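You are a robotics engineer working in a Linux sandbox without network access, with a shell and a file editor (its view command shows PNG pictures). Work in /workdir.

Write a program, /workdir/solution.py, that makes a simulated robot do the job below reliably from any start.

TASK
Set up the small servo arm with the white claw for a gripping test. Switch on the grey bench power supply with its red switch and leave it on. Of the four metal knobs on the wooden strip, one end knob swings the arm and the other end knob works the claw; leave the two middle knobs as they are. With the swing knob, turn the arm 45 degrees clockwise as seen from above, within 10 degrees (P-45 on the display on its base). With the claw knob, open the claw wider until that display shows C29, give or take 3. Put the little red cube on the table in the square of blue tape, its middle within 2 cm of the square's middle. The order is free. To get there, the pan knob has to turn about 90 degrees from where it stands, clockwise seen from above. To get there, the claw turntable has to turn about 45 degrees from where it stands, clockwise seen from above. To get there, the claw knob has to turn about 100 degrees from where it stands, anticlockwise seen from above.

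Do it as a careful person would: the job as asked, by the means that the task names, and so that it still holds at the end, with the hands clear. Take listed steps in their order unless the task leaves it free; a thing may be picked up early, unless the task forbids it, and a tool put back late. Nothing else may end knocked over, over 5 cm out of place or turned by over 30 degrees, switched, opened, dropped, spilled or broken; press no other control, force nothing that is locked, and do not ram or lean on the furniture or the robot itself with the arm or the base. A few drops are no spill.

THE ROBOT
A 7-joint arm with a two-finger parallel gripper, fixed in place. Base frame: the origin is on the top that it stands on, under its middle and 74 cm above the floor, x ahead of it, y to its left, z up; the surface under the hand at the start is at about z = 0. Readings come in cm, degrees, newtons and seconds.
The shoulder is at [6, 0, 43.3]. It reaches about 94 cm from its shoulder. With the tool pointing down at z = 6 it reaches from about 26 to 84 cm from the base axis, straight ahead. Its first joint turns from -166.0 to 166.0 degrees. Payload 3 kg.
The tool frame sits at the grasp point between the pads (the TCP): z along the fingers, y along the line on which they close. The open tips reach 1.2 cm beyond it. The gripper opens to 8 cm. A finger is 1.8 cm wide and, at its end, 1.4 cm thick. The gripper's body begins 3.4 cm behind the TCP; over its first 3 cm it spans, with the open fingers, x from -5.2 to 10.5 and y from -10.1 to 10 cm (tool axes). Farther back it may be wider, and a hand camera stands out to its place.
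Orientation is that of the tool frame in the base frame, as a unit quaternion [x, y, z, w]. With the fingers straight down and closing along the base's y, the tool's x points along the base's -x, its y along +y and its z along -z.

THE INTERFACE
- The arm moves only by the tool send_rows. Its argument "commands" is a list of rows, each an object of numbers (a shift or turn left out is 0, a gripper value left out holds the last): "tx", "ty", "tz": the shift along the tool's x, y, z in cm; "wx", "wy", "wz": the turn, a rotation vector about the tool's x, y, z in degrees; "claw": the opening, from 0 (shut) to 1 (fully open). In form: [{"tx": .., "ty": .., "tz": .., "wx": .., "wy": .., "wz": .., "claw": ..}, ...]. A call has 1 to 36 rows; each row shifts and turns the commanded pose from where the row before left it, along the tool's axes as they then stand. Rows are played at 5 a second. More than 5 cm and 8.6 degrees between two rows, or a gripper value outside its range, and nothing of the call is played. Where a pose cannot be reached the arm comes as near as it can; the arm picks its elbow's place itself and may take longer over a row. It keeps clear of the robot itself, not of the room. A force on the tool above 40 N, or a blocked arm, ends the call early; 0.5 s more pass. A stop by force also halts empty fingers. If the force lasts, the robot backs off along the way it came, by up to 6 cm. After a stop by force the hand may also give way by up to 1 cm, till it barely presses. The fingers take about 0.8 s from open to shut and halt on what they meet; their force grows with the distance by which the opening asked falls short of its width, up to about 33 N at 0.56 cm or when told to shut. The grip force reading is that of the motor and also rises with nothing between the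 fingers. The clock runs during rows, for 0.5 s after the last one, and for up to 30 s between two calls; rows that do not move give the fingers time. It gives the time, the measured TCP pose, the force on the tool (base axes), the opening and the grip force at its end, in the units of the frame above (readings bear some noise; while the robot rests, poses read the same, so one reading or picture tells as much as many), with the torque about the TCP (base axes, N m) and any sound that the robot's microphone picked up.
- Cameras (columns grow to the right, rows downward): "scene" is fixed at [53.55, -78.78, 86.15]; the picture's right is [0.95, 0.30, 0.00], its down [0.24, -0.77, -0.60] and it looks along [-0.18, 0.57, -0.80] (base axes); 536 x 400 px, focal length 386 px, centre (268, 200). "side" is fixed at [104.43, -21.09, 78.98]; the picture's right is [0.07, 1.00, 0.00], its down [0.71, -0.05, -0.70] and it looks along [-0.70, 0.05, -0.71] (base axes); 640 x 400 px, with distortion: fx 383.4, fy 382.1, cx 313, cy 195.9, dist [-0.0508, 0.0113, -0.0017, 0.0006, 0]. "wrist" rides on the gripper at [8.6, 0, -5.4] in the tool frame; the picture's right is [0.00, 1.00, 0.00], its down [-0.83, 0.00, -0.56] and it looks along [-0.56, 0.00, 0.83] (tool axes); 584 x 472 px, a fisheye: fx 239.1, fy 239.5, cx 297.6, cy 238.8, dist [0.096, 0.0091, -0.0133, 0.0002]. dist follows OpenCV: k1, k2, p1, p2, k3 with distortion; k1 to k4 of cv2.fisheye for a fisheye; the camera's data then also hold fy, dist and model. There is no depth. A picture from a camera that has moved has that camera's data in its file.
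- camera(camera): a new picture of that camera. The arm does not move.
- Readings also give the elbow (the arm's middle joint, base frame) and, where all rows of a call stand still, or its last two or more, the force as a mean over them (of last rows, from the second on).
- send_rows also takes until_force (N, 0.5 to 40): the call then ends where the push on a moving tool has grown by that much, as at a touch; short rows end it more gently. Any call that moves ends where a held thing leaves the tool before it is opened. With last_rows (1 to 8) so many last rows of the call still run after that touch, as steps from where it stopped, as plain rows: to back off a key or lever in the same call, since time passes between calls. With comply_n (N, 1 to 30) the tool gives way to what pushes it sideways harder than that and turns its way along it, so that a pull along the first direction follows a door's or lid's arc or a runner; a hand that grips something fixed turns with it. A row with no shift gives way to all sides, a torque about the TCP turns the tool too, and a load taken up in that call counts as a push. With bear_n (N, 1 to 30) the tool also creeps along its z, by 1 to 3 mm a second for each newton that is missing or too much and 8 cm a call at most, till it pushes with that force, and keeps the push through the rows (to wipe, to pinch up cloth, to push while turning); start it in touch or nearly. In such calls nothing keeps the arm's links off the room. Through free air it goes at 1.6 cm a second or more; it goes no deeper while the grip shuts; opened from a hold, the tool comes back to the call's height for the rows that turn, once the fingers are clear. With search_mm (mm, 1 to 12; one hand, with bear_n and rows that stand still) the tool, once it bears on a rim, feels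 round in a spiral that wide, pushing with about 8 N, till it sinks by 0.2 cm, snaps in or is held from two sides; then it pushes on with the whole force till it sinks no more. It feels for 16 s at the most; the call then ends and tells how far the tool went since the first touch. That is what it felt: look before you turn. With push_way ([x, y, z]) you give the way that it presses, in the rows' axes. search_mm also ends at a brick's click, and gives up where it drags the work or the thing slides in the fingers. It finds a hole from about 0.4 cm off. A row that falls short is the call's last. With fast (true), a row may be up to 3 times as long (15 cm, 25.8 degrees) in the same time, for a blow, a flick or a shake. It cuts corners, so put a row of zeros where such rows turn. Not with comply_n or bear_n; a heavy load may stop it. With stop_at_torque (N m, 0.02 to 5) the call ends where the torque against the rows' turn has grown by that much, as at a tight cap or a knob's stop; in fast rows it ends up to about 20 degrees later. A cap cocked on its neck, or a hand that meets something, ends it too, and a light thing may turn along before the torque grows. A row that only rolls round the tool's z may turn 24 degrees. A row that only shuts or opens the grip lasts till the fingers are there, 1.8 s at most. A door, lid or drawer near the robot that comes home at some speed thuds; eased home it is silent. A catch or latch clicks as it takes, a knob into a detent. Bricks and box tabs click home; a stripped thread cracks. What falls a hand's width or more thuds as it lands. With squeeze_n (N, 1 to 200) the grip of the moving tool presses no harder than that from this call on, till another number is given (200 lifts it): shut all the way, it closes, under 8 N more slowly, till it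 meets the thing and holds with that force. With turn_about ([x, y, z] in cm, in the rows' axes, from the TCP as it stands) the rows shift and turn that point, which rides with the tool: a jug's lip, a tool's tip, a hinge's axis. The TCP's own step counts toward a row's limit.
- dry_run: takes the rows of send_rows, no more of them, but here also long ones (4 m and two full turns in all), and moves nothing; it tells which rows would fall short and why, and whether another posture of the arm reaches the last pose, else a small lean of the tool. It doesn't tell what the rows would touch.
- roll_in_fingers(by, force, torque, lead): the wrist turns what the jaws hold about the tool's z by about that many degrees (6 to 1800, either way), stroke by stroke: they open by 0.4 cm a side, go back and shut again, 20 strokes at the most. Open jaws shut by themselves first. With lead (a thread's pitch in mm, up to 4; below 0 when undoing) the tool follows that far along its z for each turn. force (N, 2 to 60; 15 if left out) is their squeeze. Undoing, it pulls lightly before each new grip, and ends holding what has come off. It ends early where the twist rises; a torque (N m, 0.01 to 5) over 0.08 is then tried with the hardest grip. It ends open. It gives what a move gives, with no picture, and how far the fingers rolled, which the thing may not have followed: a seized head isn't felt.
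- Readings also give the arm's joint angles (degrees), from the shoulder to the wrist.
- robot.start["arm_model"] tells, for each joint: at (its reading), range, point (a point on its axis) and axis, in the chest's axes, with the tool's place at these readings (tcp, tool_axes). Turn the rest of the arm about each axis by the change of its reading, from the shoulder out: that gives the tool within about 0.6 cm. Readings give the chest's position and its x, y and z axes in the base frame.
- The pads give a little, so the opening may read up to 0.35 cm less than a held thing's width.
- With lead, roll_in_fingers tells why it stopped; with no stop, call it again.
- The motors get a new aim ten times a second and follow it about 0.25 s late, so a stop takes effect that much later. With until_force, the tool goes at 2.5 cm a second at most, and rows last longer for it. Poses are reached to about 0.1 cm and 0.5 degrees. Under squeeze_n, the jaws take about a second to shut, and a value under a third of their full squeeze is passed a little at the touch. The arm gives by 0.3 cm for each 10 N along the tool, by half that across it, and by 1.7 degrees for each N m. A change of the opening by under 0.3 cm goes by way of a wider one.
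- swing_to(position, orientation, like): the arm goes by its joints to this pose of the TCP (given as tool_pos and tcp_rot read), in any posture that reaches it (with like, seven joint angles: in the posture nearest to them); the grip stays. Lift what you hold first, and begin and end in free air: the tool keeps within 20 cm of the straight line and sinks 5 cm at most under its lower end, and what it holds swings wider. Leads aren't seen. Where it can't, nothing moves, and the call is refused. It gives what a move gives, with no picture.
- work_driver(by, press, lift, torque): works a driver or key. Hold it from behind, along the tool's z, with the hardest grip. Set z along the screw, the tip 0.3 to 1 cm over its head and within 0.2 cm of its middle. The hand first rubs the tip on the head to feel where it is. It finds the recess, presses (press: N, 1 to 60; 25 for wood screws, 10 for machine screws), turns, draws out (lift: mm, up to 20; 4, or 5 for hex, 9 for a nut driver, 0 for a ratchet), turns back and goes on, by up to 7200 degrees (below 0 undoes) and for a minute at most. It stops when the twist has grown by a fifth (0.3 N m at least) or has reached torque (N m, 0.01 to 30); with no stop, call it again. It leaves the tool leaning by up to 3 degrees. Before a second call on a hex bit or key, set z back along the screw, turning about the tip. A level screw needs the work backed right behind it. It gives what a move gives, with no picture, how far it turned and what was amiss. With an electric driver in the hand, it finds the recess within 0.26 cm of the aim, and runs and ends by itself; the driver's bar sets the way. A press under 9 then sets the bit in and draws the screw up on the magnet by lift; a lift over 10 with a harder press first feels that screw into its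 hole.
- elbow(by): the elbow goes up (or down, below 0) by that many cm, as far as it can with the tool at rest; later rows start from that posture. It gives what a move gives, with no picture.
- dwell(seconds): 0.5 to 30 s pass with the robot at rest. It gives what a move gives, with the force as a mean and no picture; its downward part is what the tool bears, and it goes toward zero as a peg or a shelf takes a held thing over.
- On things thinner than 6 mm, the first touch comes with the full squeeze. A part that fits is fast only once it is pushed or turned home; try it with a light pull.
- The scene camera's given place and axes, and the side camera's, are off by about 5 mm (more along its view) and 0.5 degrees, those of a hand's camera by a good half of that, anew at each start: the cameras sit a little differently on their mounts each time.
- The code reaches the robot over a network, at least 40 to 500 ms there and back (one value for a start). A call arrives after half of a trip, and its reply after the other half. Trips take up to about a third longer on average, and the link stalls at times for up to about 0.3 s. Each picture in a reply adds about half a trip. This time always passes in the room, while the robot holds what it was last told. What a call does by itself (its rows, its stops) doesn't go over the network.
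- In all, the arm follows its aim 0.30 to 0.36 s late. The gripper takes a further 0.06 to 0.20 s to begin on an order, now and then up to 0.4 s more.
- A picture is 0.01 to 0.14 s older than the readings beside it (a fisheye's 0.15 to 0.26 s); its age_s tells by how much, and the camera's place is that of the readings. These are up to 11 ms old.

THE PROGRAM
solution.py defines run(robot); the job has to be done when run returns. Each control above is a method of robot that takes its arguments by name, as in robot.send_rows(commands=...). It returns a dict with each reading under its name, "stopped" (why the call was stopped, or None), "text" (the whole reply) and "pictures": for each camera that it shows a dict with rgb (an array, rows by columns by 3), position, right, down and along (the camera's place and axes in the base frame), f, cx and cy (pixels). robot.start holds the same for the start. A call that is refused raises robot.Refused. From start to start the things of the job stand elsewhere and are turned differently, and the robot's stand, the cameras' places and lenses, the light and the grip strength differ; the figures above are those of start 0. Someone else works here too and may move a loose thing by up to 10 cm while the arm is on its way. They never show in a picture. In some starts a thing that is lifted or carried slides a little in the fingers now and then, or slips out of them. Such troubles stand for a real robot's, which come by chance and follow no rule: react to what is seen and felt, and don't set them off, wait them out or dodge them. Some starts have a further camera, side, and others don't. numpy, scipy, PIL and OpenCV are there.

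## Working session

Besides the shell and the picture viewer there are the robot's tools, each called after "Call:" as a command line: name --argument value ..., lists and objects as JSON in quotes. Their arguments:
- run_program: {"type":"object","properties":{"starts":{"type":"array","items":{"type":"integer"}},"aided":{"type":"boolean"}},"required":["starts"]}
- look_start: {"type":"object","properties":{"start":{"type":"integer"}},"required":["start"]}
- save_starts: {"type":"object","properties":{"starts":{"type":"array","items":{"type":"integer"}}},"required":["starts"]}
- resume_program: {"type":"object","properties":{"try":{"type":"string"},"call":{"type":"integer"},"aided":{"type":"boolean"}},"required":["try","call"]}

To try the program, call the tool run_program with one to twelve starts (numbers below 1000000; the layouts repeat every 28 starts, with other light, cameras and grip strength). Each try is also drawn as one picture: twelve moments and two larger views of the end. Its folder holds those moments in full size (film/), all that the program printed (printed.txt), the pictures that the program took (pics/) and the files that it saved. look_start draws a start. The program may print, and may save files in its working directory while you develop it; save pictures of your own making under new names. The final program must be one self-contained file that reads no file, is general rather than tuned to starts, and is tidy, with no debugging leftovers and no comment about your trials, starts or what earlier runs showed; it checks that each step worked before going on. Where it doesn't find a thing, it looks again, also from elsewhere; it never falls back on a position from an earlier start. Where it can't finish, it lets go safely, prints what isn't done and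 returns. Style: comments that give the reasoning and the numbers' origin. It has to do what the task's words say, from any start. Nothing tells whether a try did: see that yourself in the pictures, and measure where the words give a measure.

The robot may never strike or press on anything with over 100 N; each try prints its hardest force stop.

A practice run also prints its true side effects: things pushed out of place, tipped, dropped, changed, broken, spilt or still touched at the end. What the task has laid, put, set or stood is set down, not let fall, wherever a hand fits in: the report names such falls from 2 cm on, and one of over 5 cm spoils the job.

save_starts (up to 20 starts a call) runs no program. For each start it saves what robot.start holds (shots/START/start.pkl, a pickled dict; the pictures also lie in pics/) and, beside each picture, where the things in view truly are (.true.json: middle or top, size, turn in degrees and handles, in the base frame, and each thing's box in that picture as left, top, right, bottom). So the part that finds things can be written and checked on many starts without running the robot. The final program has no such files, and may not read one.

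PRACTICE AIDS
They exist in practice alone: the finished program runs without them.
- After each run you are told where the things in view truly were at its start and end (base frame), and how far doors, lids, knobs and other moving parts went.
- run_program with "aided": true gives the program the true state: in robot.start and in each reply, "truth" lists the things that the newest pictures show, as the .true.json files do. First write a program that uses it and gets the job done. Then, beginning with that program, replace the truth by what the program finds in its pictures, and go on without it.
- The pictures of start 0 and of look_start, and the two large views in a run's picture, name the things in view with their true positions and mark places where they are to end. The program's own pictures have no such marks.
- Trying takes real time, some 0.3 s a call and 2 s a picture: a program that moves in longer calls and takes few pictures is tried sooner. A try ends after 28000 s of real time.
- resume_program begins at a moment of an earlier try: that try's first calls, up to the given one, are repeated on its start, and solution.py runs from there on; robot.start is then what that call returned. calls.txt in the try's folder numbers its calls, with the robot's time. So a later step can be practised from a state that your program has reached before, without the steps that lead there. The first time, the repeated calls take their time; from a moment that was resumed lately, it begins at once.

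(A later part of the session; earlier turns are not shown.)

View /workdir/v/646_pair.png

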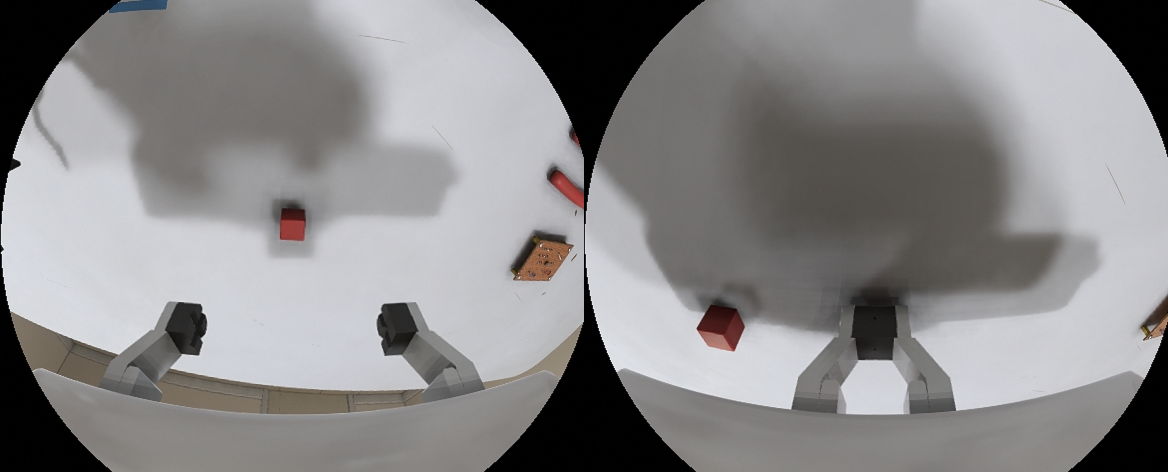

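Call:
run_program --starts '[793,822,854,889,920,951]'

```text
start 793: the program ran to its end; ended at 310 s after 169 calls; force stops 0; side effects: none; picture: runs/022_start793/film.png
truly, at the start (base frame, cm): power switch middle [76.8, 1.2, 8.1], turned to -12.0 degrees (shut -12.0, open 12.0); pan knob middle [8.1, -42.6, 2.9], turned to 0.0 degrees (shut -150.0, open 150.0); claw turntable middle [46.5, -30.9, 7.5], turned to -0.0 degrees (shut -75.0, open 75.0); claw knob middle [15.6, -36.7, 2.9], turned to 0.0 degrees (shut -150.0, open 150.0); test cube middle [56.4, -8.0, 0.8], turned 22.0 degrees; taped square top [61.8, -30.5, 0.0], turned 0.0 degrees; claw boom middle [51.2, -31.4, 8.6], turned to -0.0 degrees (shut -25.0, open 50.0); servo lead rig plug middle [41.3, -28.4, 2.2], turned 0.0 degrees; servo claw rig middle [46.5, -30.5, 2.5], turned 0.0 degrees; claw wrist middle [56.5, -31.1, 7.5], turned to 0.0 degrees (shut -75.0, open 75.0); claw finger middle [60.4, -32.5, 8.8], turned to 17.5 degrees (shut 0.0, open 35.0); claw thumb middle [60.4, -28.5, 8.8], turned to 17.5 degrees (shut 0.0, open 35.0); servo lead middle [19.8, -25.7, 2.0]; green test lead middle [46.0, -16.9, 2.3]; tilt knob middle [13.1, -38.7, 2.9], turned to -50.0 degrees (shut -150.0, open 150.0); crocodile clip middle [11.2, -29.2, 5.3], turned -52.0 degrees
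truly, at the end (base frame, cm): power switch middle [76.8, 1.2, 8.1], turned to 12.0 degrees (shut -12.0, open 12.0); pan knob middle [8.0, -42.7, 2.9], turned to -84.6 degrees (shut -150.0, open 150.0); claw turntable middle [46.3, -30.8, 7.5], turned to -42.6 degrees (shut -75.0, open 75.0); claw knob middle [15.5, -36.9, 2.9], turned to 97.2 degrees (shut -150.0, open 150.0); test cube middle [61.8, -30.7, 0.8], turned -165.0 degrees; taped square top [61.8, -30.5, 0.0], turned 0.0 degrees; claw thumb middle [58.3, -37.8, 8.8], turned to 29.1 degrees (shut 0.0, open 35.0); claw wrist middle [53.5, -37.7, 7.5], turned to 0.0 degrees (shut -75.0, open 75.0); claw finger middle [54.8, -41.6, 8.8], turned to 29.1 degrees (shut 0.0, open 35.0); claw boom middle [49.3, -34.3, 8.6], turned to -0.0 degrees (shut -25.0, open 50.0); servo claw rig middle [46.5, -30.5, 2.5], turned 0.0 degrees; small bolt middle [79.3, -23.3, 0.7], turned 160.0 degrees; servo lead rig plug middle [41.3, -28.4, 2.2], turned 0.0 degrees; small bolt middle [79.9, -21.9, 0.7], turned -160.0 degrees; green test lead middle [46.0, -16.9, 2.3]; small bolt middle [79.6, -20.7, 0.7], turned 24.0 degrees
truly, parts that move: power switch turns from -12 (shut) to 12 (open) degrees: -12 at the start, -12 to 12 on the way, 12 at the end; pan knob turns from -150 (shut) to 150 (open) degrees: 0 at the start, -84.6 to 3.9 on the way, -84.6 at the end; claw turntable turns from -75 (shut) to 75 (open) degrees: -0 at the start, -42.6 to 2.2 on the way, -42.6 at the end; claw knob turns from -150 (shut) to 150 (open) degrees: 0 at the start, 0 to 97.2 on the way, 97.2 at the end; claw boom turns from -25 (shut) to 50 (open) degrees: -0 at the start, -0 to -0 on the way, -0 at the end; claw wrist turns from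 -75 (shut) to 75 (open) degrees: 0 at the start, 0 to 0 on the way, 0 at the end; claw finger turns from 0 (shut) to 35 (open) degrees: 17.5 at the start, 17.5 to 29.1 on the way, 29.1 at the end; claw thumb turns from 0 (shut) to 35 (open) degrees: 17.5 at the start, 17.5 to 29.1 on the way, 29.1 at the end
Done: the supply is on, the display shows P-43 and C29, and the cube is in the square.

start 822: the program ran to its end; ended at 372 s after 212 calls; force stops 0; side effects: none; picture: runs/022_start822/film.png
truly, at the start (base frame, cm): power switch middle [76.8, 1.2, 8.1], turned to -12.0 degrees (shut -12.0, open 12.0); pan knob middle [8.1, -42.6, 2.9], turned to 0.0 degrees (shut -150.0, open 150.0); claw turntable middle [46.5, -30.9, 7.5], turned to -0.0 degrees (shut -75.0, open 75.0); claw knob middle [15.6, -36.7, 2.9], turned to 0.0 degrees (shut -150.0, open 150.0); test cube middle [74.2, -30.9, 0.8], turned 122.0 degrees; taped square top [61.8, -30.5, 0.0], turned 0.0 degrees; white test lead middle [48.9, -12.1, 2.2]; green test lead middle [46.0, -16.9, 2.3]; claw thumb middle [60.4, -28.5, 8.8], turned to 17.5 degrees (shut 0.0, open 35.0); claw boom middle [51.2, -31.4, 8.6], turned to -0.0 degrees (shut -25.0, open 50.0); claw wrist middle [56.5, -31.1, 7.5], turned to 0.0 degrees (shut -75.0, open 75.0); servo lead rig plug middle [41.3, -28.4, 2.2], turned 0.0 degrees; claw finger middle [60.4, -32.5, 8.8], turned to 17.5 degrees (shut 0.0, open 35.0); banana plug middle [76.0, 7.0, 9.1], turned 0.0 degrees; servo claw rig middle [46.5, -30.5, 2.5], turned 0.0 degrees; banana plug middle [80.8, 7.0, 9.1], turned 0.0 degrees
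truly, at the end (base frame, cm): power switch middle [76.8, 1.2, 8.1], turned to 12.0 degrees (shut -12.0, open 12.0); pan knob middle [8.1, -42.5, 2.9], turned to -89.6 degrees (shut -150.0, open 150.0); claw turntable middle [46.2, -30.8, 7.5], turned to -44.9 degrees (shut -75.0, open 75.0); test cube middle [62.1, -30.3, 0.8], turned 60.0 degrees; taped square top [61.8, -30.5, 0.0], turned 0.0 degrees; claw thumb middle [58.0, -38.3, 8.8], turned to 29.0 degrees (shut 0.0, open 35.0); claw wrist middle [53.2, -38.0, 7.5], turned to 0.0 degrees (shut -75.0, open 75.0); claw boom middle [49.1, -34.4, 8.6], turned to -0.0 degrees (shut -25.0, open 50.0); claw finger middle [54.3, -42.0, 8.8], turned to 29.0 degrees (shut 0.0, open 35.0); servo claw rig middle [46.5, -30.5, 2.5], turned 0.0 degrees; small bolt middle [79.3, -23.3, 0.7], turned 160.0 degrees; servo lead rig plug middle [41.3, -28.4, 2.2], turned 0.0 degrees; small bolt middle [79.9, -21.9, 0.7], turned -160.0 degrees; green test lead middle [46.0, -16.9, 2.3]; small bolt middle [79.6, -20.7, 0.7], turned 24.0 degrees; screw dish middle [81.0, -22.0, 1.3], turned 0.0 degrees
truly, parts that move: power switch turns from -12 (shut) to 12 (open) degrees: -12 at the start, -12 to 12 on the way, 12 at the end; pan knob turns from -150 (shut) to 150 (open) degrees: 0 at the start, -89.6 to 0.2 on the way, -89.6 at the end; claw turntable turns from -75 (shut) to 75 (open) degrees: -0 at the start, -44.9 to -0 on the way, -44.9 at the end; claw knob turns from -150 (shut) to 150 (open) degrees: 0 at the start, -0.1 to 105.7 on the way, 105.7 at the end; claw thumb turns from 0 (shut) to 35 (open) degrees: 17.5 at the start, 17.5 to 29 on the way, 29 at the end; claw boom turns from -25 (shut) to 50 (open)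 degrees: -0 at the start, -0 to -0 on the way, -0 at the end; claw wrist turns from -75 (shut) to 75 (open) degrees: 0 at the start, 0 to 0 on the way, 0 at the end; claw finger turns from 0 (shut) to 35 (open) degrees: 17.5 at the start, 17.5 to 29 on the way, 29 at the end
Done: the supply is on, the display shows P-45 and C29, and the cube is in the square.

start 854: the program ran to its end; ended at 342 s after 158 calls; force stops 0; side effects: none; picture: runs/022_start854/film.png
truly, at the start (base frame, cm): power switch middle [76.8, 1.2, 8.1], turned to -12.0 degrees (shut -12.0, open 12.0); pan knob middle [8.1, -42.6, 2.9], turned to 0.0 degrees (shut -150.0, open 150.0); claw turntable middle [46.5, -30.9, 7.5], turned to -0.0 degrees (shut -75.0, open 75.0); claw knob middle [15.6, -36.7, 2.9], turned to 0.0 degrees (shut -150.0, open 150.0); test cube middle [69.2, -15.3, 0.8], turned 117.0 degrees; taped square top [61.8, -30.5, 0.0], turned 0.0 degrees; tilt knob middle [13.1, -38.7, 2.9], turned to -50.0 degrees (shut -150.0, open 150.0); roll knob middle [10.6, -40.6, 2.9], turned to -0.0 degrees (shut -150.0, open 150.0); knob board middle [11.3, -37.8, 2.0], turned 38.0 degrees; crocodile clip middle [3.8, -35.0, 6.0], turned -52.0 degrees; claw wire middle [5.6, -33.4, 5.8]; crocodile clip middle [11.2, -29.2, 5.3], turned -52.0 degrees; roll wire middle [3.4, -34.7, 5.3]; pan wire middle [3.5, -34.5, 5.4]; tilt wire middle [7.0, -30.1, 6.1]; capacitor middle [6.4, -27.6, 7.4], turned -52.0 degrees
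truly, at the end (base frame, cm): power switch middle [76.8, 1.2, 8.1], turned to 12.0 degrees (shut -12.0, open 12.0); pan knob middle [8.0, -42.7, 2.9], turned to -85.4 degrees (shut -150.0, open 150.0); claw turntable middle [46.3, -30.8, 7.5], turned to -42.1 degrees (shut -75.0, open 75.0); claw knob middle [15.5, -36.9, 2.9], turned to 96.2 degrees (shut -150.0, open 150.0); test cube middle [61.8, -30.7, 0.8], turned 59.0 degrees; taped square top [61.8, -30.5, 0.0], turned 0.0 degrees; claw thumb middle [58.3, -37.7, 8.8], turned to 28.9 degrees (shut 0.0, open 35.0); claw wrist middle [53.5, -37.7, 7.5], turned to 0.0 degrees (shut -75.0, open 75.0); claw finger middle [54.9, -41.5, 8.8], turned to 28.9 degrees (shut 0.0, open 35.0); claw boom middle [49.3, -34.3, 8.6], turned to -0.0 degrees (shut -25.0, open 50.0); servo claw rig middle [46.5, -30.5, 2.5], turned 0.0 degrees; small bolt middle [79.3, -23.3, 0.7], turned 160.0 degrees; servo lead rig plug middle [41.3, -28.4, 2.2], turned 0.0 degrees; small bolt middle [79.9, -21.9, 0.7], turned -160.0 degrees; green test lead middle [46.0, -16.9, 2.3]; small bolt middle [79.6, -20.7, 0.7], turned 24.0 degrees
truly, parts that move: power switch turns from -12 (shut) to 12 (open) degrees: -12 at the start, -12 to 12 on the way, 12 at the end; pan knob turns from -150 (shut) to 150 (open) degrees: 0 at the start, -85.4 to 2.8 on the way, -85.4 at the end; claw turntable turns from -75 (shut) to 75 (open) degrees: -0 at the start, -42.1 to -0 on the way, -42.1 at the end; claw knob turns from -150 (shut) to 150 (open) degrees: 0 at the start, 0 to 96.2 on the way, 96.2 at the end; tilt knob turns from -150 (shut) to 150 (open) degrees: -50 at the start, -50 to -50 on the way, -50 at the end; roll knob turns from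 -150 (shut) to 150 (open) degrees: -0 at the start, -0 to -0 on the way, -0 at the end; claw boom turns from -25 (shut) to 50 (open) degrees: -0 at the start, -0 to -0 on the way, -0 at the end; claw wrist turns from -75 (shut) to 75 (open) degrees: 0 at the start, 0 to 0 on the way, 0 at the end
Done: the supply is on, the display shows P-42 and C29, and the cube is in the square.

start 889: the program ran to its end; ended at 332 s after 184 calls; force stops 0; side effects: none; picture: runs/022_start889/film.png
truly, at the start (base frame, cm): power switch middle [-1.2, 66.8, 8.1], turned to -12.0 degrees (shut -12.0, open 12.0); claw turntable middle [30.8, 36.5, 7.5], turned to -0.0 degrees (shut -75.0, open 75.0); test cube middle [33.1, 60.3, 0.8], turned -158.0 degrees; taped square top [30.5, 51.8, 0.0], turned 90.0 degrees; white test lead middle [12.1, 38.9, 2.2]; green test lead middle [16.9, 36.0, 2.3]; flux remover bottle middle [-12.8, 47.4, 58.2], turned 100.0 degrees; banana plug middle [-7.0, 66.0, 9.1], turned 90.0 degrees; parts jar middle [-11.0, 64.0, 50.5], turned 90.0 degrees; claw boom middle [31.4, 41.2, 8.6], turned to -0.0 degrees (shut -25.0, open 50.0); claw thumb middle [28.5, 50.4, 8.8], turned to 17.5 degrees (shut 0.0, open 35.0); jar lid middle [-11.0, 64.0, 53.7], turned 90.0 degrees; banana plug middle [-7.0, 70.8, 9.1], turned 90.0 degrees; claw wrist middle [31.1, 46.5, 7.5], turned to 0.0 degrees (shut -75.0, open 75.0); servo claw rig middle [30.5, 36.5, 2.5], turned 90.0 degrees; claw finger middle [32.5, 50.4, 8.8], turned to 17.5 degrees (shut 0.0, open 35.0)
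truly, at the end (base frame, cm): power switch middle [-1.2, 66.8, 8.1], turned to 12.0 degrees (shut -12.0, open 12.0); claw turntable middle [30.7, 36.3, 7.5], turned to -44.9 degrees (shut -75.0, open 75.0); test cube middle [30.3, 51.9, 0.8], turned -121.0 degrees; taped square top [30.5, 51.8, 0.0], turned 90.0 degrees; claw thumb middle [38.3, 48.0, 8.8], turned to 28.7 degrees (shut 0.0, open 35.0); claw wrist middle [38.0, 43.2, 7.5], turned to 0.0 degrees (shut -75.0, open 75.0); claw boom middle [34.4, 39.2, 8.6], turned to -0.0 degrees (shut -25.0, open 50.0); claw finger middle [41.9, 44.3, 8.8], turned to 28.7 degrees (shut 0.0, open 35.0); servo claw rig middle [30.5, 36.5, 2.5], turned 90.0 degrees; small bolt middle [23.3, 69.3, 0.7], turned -110.0 degrees; servo lead rig plug middle [28.4, 31.3, 2.2], turned 90.0 degrees; green test lead middle [16.8, 36.0, 2.3]; small bolt middle [21.9, 69.9, 0.7], turned -70.0 degrees; small bolt middle [20.7, 69.7, 0.7], turned 114.0 degrees; screw dish middle [22.0, 71.0, 1.3], turned 90.0 degrees; small bolt middle [23.9, 71.5, 0.7], turned 98.0 degrees
truly, parts that move: power switch turns from -12 (shut) to 12 (open) degrees: -12 at the start, -12 to 12 on the way, 12 at the end; claw turntable turns from -75 (shut) to 75 (open) degrees: -0 at the start, -44.9 to -0 on the way, -44.9 at the end; claw boom turns from -25 (shut) to 50 (open) degrees: -0 at the start, -0 to -0 on the way, -0 at the end; claw thumb turns from 0 (shut) to 35 (open) degrees: 17.5 at the start, 17.5 to 28.7 on the way, 28.7 at the end; claw wrist turns from -75 (shut) to 75 (open) degrees: 0 at the start, 0 to 0 on the way, 0 at the end; claw finger turns from 0 (shut) to 35 (open) degrees: 17.5 at the start, 17.5 to 28.7 on the way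, 28.7 at the end; voltage dial turns from 0 (shut) to 270 (open) degrees: 112.5 at the start, 112.5 to 112.5 on the way, 112.5 at the end; claw knob turns from -150 (shut) to 150 (open) degrees: 0 at the start, -0.6 to 92.5 on the way, 92.5 at the end
Done: the supply is on, the display shows P-45 and C29, and the cube is in the square.

start 920: the program ran to its end; ended at 413 s after 209 calls; force stops 0; side effects: none; picture: runs/022_start920/film.png
truly, at the start (base frame, cm): power switch middle [-1.2, 66.8, 8.1], turned to -12.0 degrees (shut -12.0, open 12.0); pan knob middle [42.6, -1.9, 2.9], turned to 0.0 degrees (shut -150.0, open 150.0); claw turntable middle [30.8, 36.5, 7.5], turned to -0.0 degrees (shut -75.0, open 75.0); claw knob middle [36.7, 5.6, 2.9], turned to 0.0 degrees (shut -150.0, open 150.0); test cube middle [41.5, 58.6, 0.8], turned 88.0 degrees; taped square top [30.5, 51.8, 0.0], turned 90.0 degrees; claw boom middle [31.4, 41.2, 8.6], turned to -0.0 degrees (shut -25.0, open 50.0); claw wrist middle [31.1, 46.5, 7.5], turned to 0.0 degrees (shut -75.0, open 75.0); claw thumb middle [28.5, 50.4, 8.8], turned to 17.5 degrees (shut 0.0, open 35.0); claw finger middle [32.5, 50.4, 8.8], turned to 17.5 degrees (shut 0.0, open 35.0); green test lead middle [16.9, 36.0, 2.3]; servo claw rig middle [30.5, 36.5, 2.5], turned 90.0 degrees; white test lead middle [12.1, 38.9, 2.2]; servo lead middle [25.7, 9.8, 2.0]; crocodile clip middle [29.2, 1.2, 5.3], turned 39.0 degrees; small bolt middle [23.3, 69.3, 0.7], turned -110.0 degrees
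truly, at the end (base frame, cm): power switch middle [-1.2, 66.8, 8.1], turned to 12.0 degrees (shut -12.0, open 12.0); claw turntable middle [30.7, 36.2, 7.5], turned to -46.6 degrees (shut -75.0, open 75.0); test cube middle [30.3, 52.1, 0.8], turned 150.0 degrees; taped square top [30.5, 51.8, 0.0], turned 90.0 degrees; claw thumb middle [38.6, 47.8, 8.8], turned to 28.5 degrees (shut 0.0, open 35.0); claw wrist middle [38.2, 42.9, 7.5], turned to 0.0 degrees (shut -75.0, open 75.0); claw boom middle [34.5, 39.0, 8.6], turned to -0.0 degrees (shut -25.0, open 50.0); claw finger middle [42.1, 44.0, 8.8], turned to 28.5 degrees (shut 0.0, open 35.0); servo claw rig middle [30.5, 36.5, 2.5], turned 90.0 degrees; small bolt middle [23.3, 69.3, 0.7], turned -110.0 degrees; servo lead rig plug middle [28.4, 31.3, 2.2], turned 90.0 degrees; small bolt middle [21.9, 69.9, 0.7], turned -70.0 degrees; green test lead middle [16.9, 36.0, 2.3]; small bolt middle [20.7, 69.7, 0.7], turned 114.0 degrees; screw dish middle [22.0, 71.0, 1.3], turned 90.0 degrees; small bolt middle [23.9, 71.5, 0.7], turned 98.0 degrees
truly, parts that move: power switch turns from -12 (shut) to 12 (open) degrees: -12 at the start, -12 to 12 on the way, 12 at the end; pan knob turns from -150 (shut) to 150 (open) degrees: 0 at the start, -93.9 to 23.2 on the way, -93.8 at the end; claw turntable turns from -75 (shut) to 75 (open) degrees: -0 at the start, -46.6 to 12.2 on the way, -46.6 at the end; claw knob turns from -150 (shut) to 150 (open) degrees: 0 at the start, -0.4 to 91.1 on the way, 91.1 at the end; claw boom turns from -25 (shut) to 50 (open) degrees: -0 at the start, -0 to -0 on the way, -0 at the end; claw wrist turns from -75 (shut) to 75 (open) degrees: 0 at the start, 0 to 0 on the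 way, 0 at the end; claw thumb turns from 0 (shut) to 35 (open) degrees: 17.5 at the start, 17.5 to 28.5 on the way, 28.5 at the end; claw finger turns from 0 (shut) to 35 (open) degrees: 17.5 at the start, 17.5 to 28.5 on the way, 28.5 at the end
Done: the supply is on, the display shows P-47 and C29, and the cube is in the square.

start 951: the program ran to its end; ended at 303 s after 158 calls; force stops 0; side effects: none; picture: runs/022_start951/film.png
truly, at the start (base frame, cm): power switch middle [76.8, 1.2, 8.1], turned to -12.0 degrees (shut -12.0, open 12.0); pan knob middle [8.1, -42.6, 2.9], turned to 0.0 degrees (shut -150.0, open 150.0); claw turntable middle [46.5, -30.9, 7.5], turned to -0.0 degrees (shut -75.0, open 75.0); claw knob middle [15.6, -36.7, 2.9], turned to 0.0 degrees (shut -150.0, open 150.0); test cube middle [72.7, -37.4, 0.8], turned 169.0 degrees; taped square top [61.8, -30.5, 0.0], turned 0.0 degrees; tilt knob middle [13.1, -38.7, 2.9], turned to -50.0 degrees (shut -150.0, open 150.0); roll knob middle [10.6, -40.6, 2.9], turned to -0.0 degrees (shut -150.0, open 150.0); claw boom middle [51.2, -31.4, 8.6], turned to -0.0 degrees (shut -25.0, open 50.0); crocodile clip middle [11.2, -29.2, 5.3], turned -52.0 degrees; knob board middle [11.3, -37.8, 2.0], turned 38.0 degrees; servo lead rig plug middle [41.3, -28.4, 2.2], turned 0.0 degrees; servo lead middle [19.8, -25.7, 2.0]; tilt wire middle [7.0, -30.1, 6.1]; claw wire middle [5.6, -33.4, 5.8]; capacitor middle [6.4, -27.6, 7.4], turned -52.0 degrees
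truly, at the end (base frame, cm): power switch middle [76.8, 1.2, 8.1], turned to 12.0 degrees (shut -12.0, open 12.0); pan knob middle [7.9, -42.7, 2.9], turned to -83.9 degrees (shut -150.0, open 150.0); claw turntable middle [46.3, -30.8, 7.5], turned to -42.1 degrees (shut -75.0, open 75.0); test cube middle [62.2, -30.0, 0.8], turned 60.0 degrees; taped square top [61.8, -30.5, 0.0], turned 0.0 degrees; claw thumb middle [58.3, -37.7, 8.8], turned to 29.0 degrees (shut 0.0, open 35.0); claw wrist middle [53.5, -37.7, 7.5], turned to 0.0 degrees (shut -75.0, open 75.0); claw finger middle [54.9, -41.6, 8.8], turned to 29.0 degrees (shut 0.0, open 35.0); claw boom middle [49.3, -34.3, 8.6], turned to -0.0 degrees (shut -25.0, open 50.0); servo claw rig middle [46.5, -30.5, 2.5], turned 0.0 degrees; small bolt middle [79.3, -23.3, 0.7], turned 160.0 degrees; small bolt middle [79.9, -21.9, 0.7], turned -160.0 degrees; servo lead rig plug middle [41.3, -28.4, 2.2], turned 0.0 degrees; green test lead middle [46.0, -16.9, 2.3]; small bolt middle [79.6, -20.7, 0.7], turned 24.0 degrees; screw dish middle [81.0, -22.0, 1.3], turned 0.0 degrees
truly, parts that move: power switch turns from -12 (shut) to 12 (open) degrees: -12 at the start, -12 to 12 on the way, 12 at the end; pan knob turns from -150 (shut) to 150 (open) degrees: 0 at the start, -83.9 to 3.9 on the way, -83.9 at the end; claw turntable turns from -75 (shut) to 75 (open) degrees: -0 at the start, -42.1 to 2.4 on the way, -42.1 at the end; claw knob turns from -150 (shut) to 150 (open) degrees: 0 at the start, 0 to 102.8 on the way, 102.8 at the end; tilt knob turns from -150 (shut) to 150 (open) degrees: -50 at the start, -50 to -50 on the way, -50 at the end; roll knob turns from -150 (shut) to 150 (open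) degrees: -0 at the start, -0 to -0 on the way, -0 at the end; claw boom turns from -25 (shut) to 50 (open) degrees: -0 at the start, -0 to -0 on the way, -0 at the end; claw wrist turns from -75 (shut) to 75 (open) degrees: 0 at the start, 0 to 0 on the way, 0 at the end
Done: the supply is on, the display shows P-42 and C29, and the cube is in the square.
```

```bash
cd /workdir && md5sum solution.py runs/022_start951/solution.py && grep -nE "open\(|truth|pickle|imread|imwrite|\.save\(" solution.py; python3 -m py_compile solution.py && echo compiles; cat runs/01[567]_*/printed.txt runs/022_*/printed.txt | cut -c1-45 | sort | uniq -c
```

```text
6fc1a0a40d1a52098682945343f53843  solution.py
6fc1a0a40d1a52098682945343f53843  runs/022_start951/solution.py
compiles
     28 Done: the supply is on, the display shows P-4
      1 Setback: the cube is not in the fingers.
```

View /workdir/runs/022_start951/film.png

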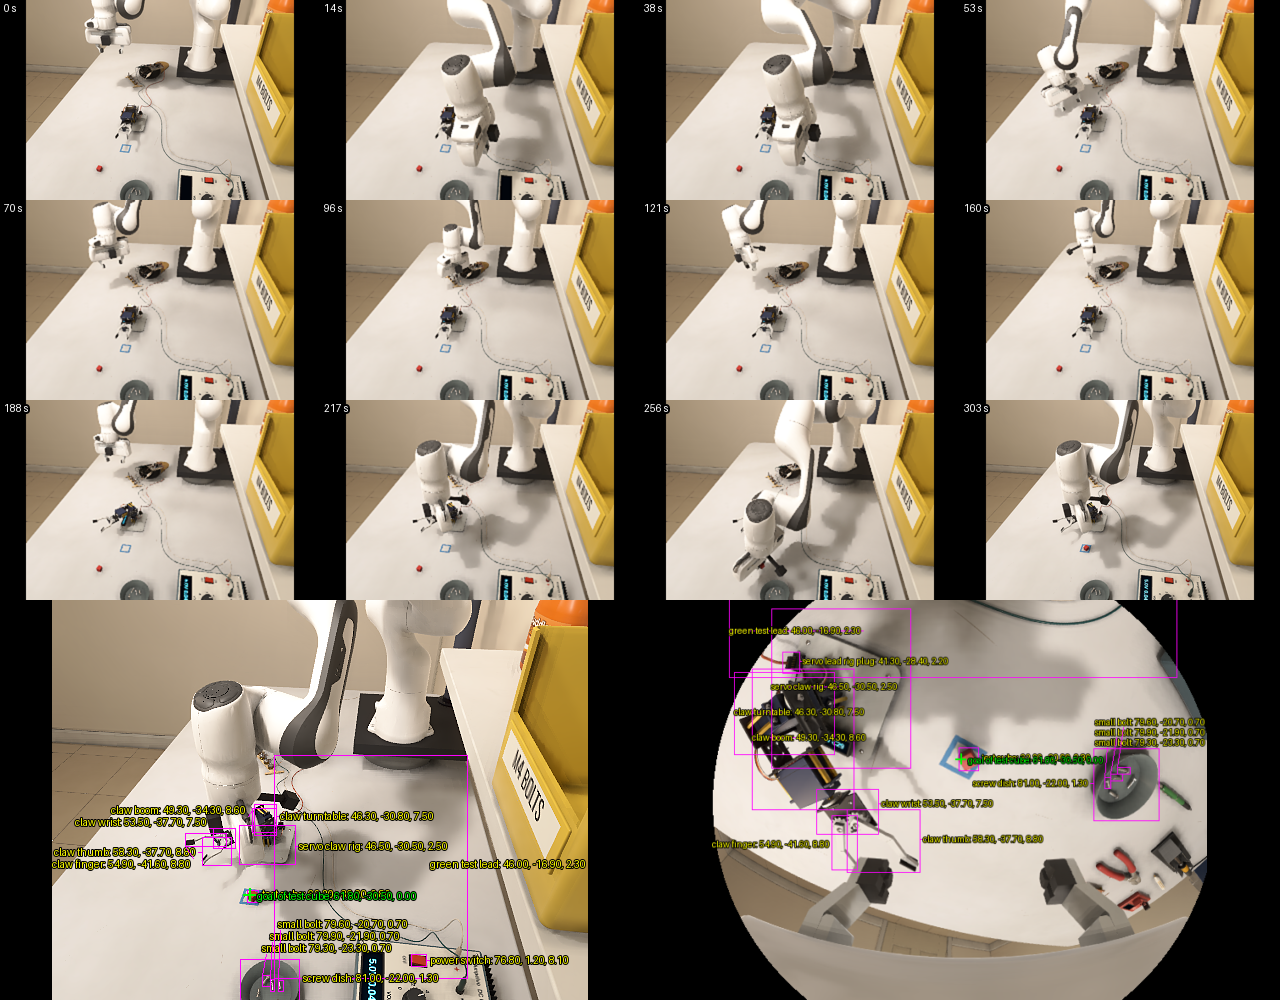

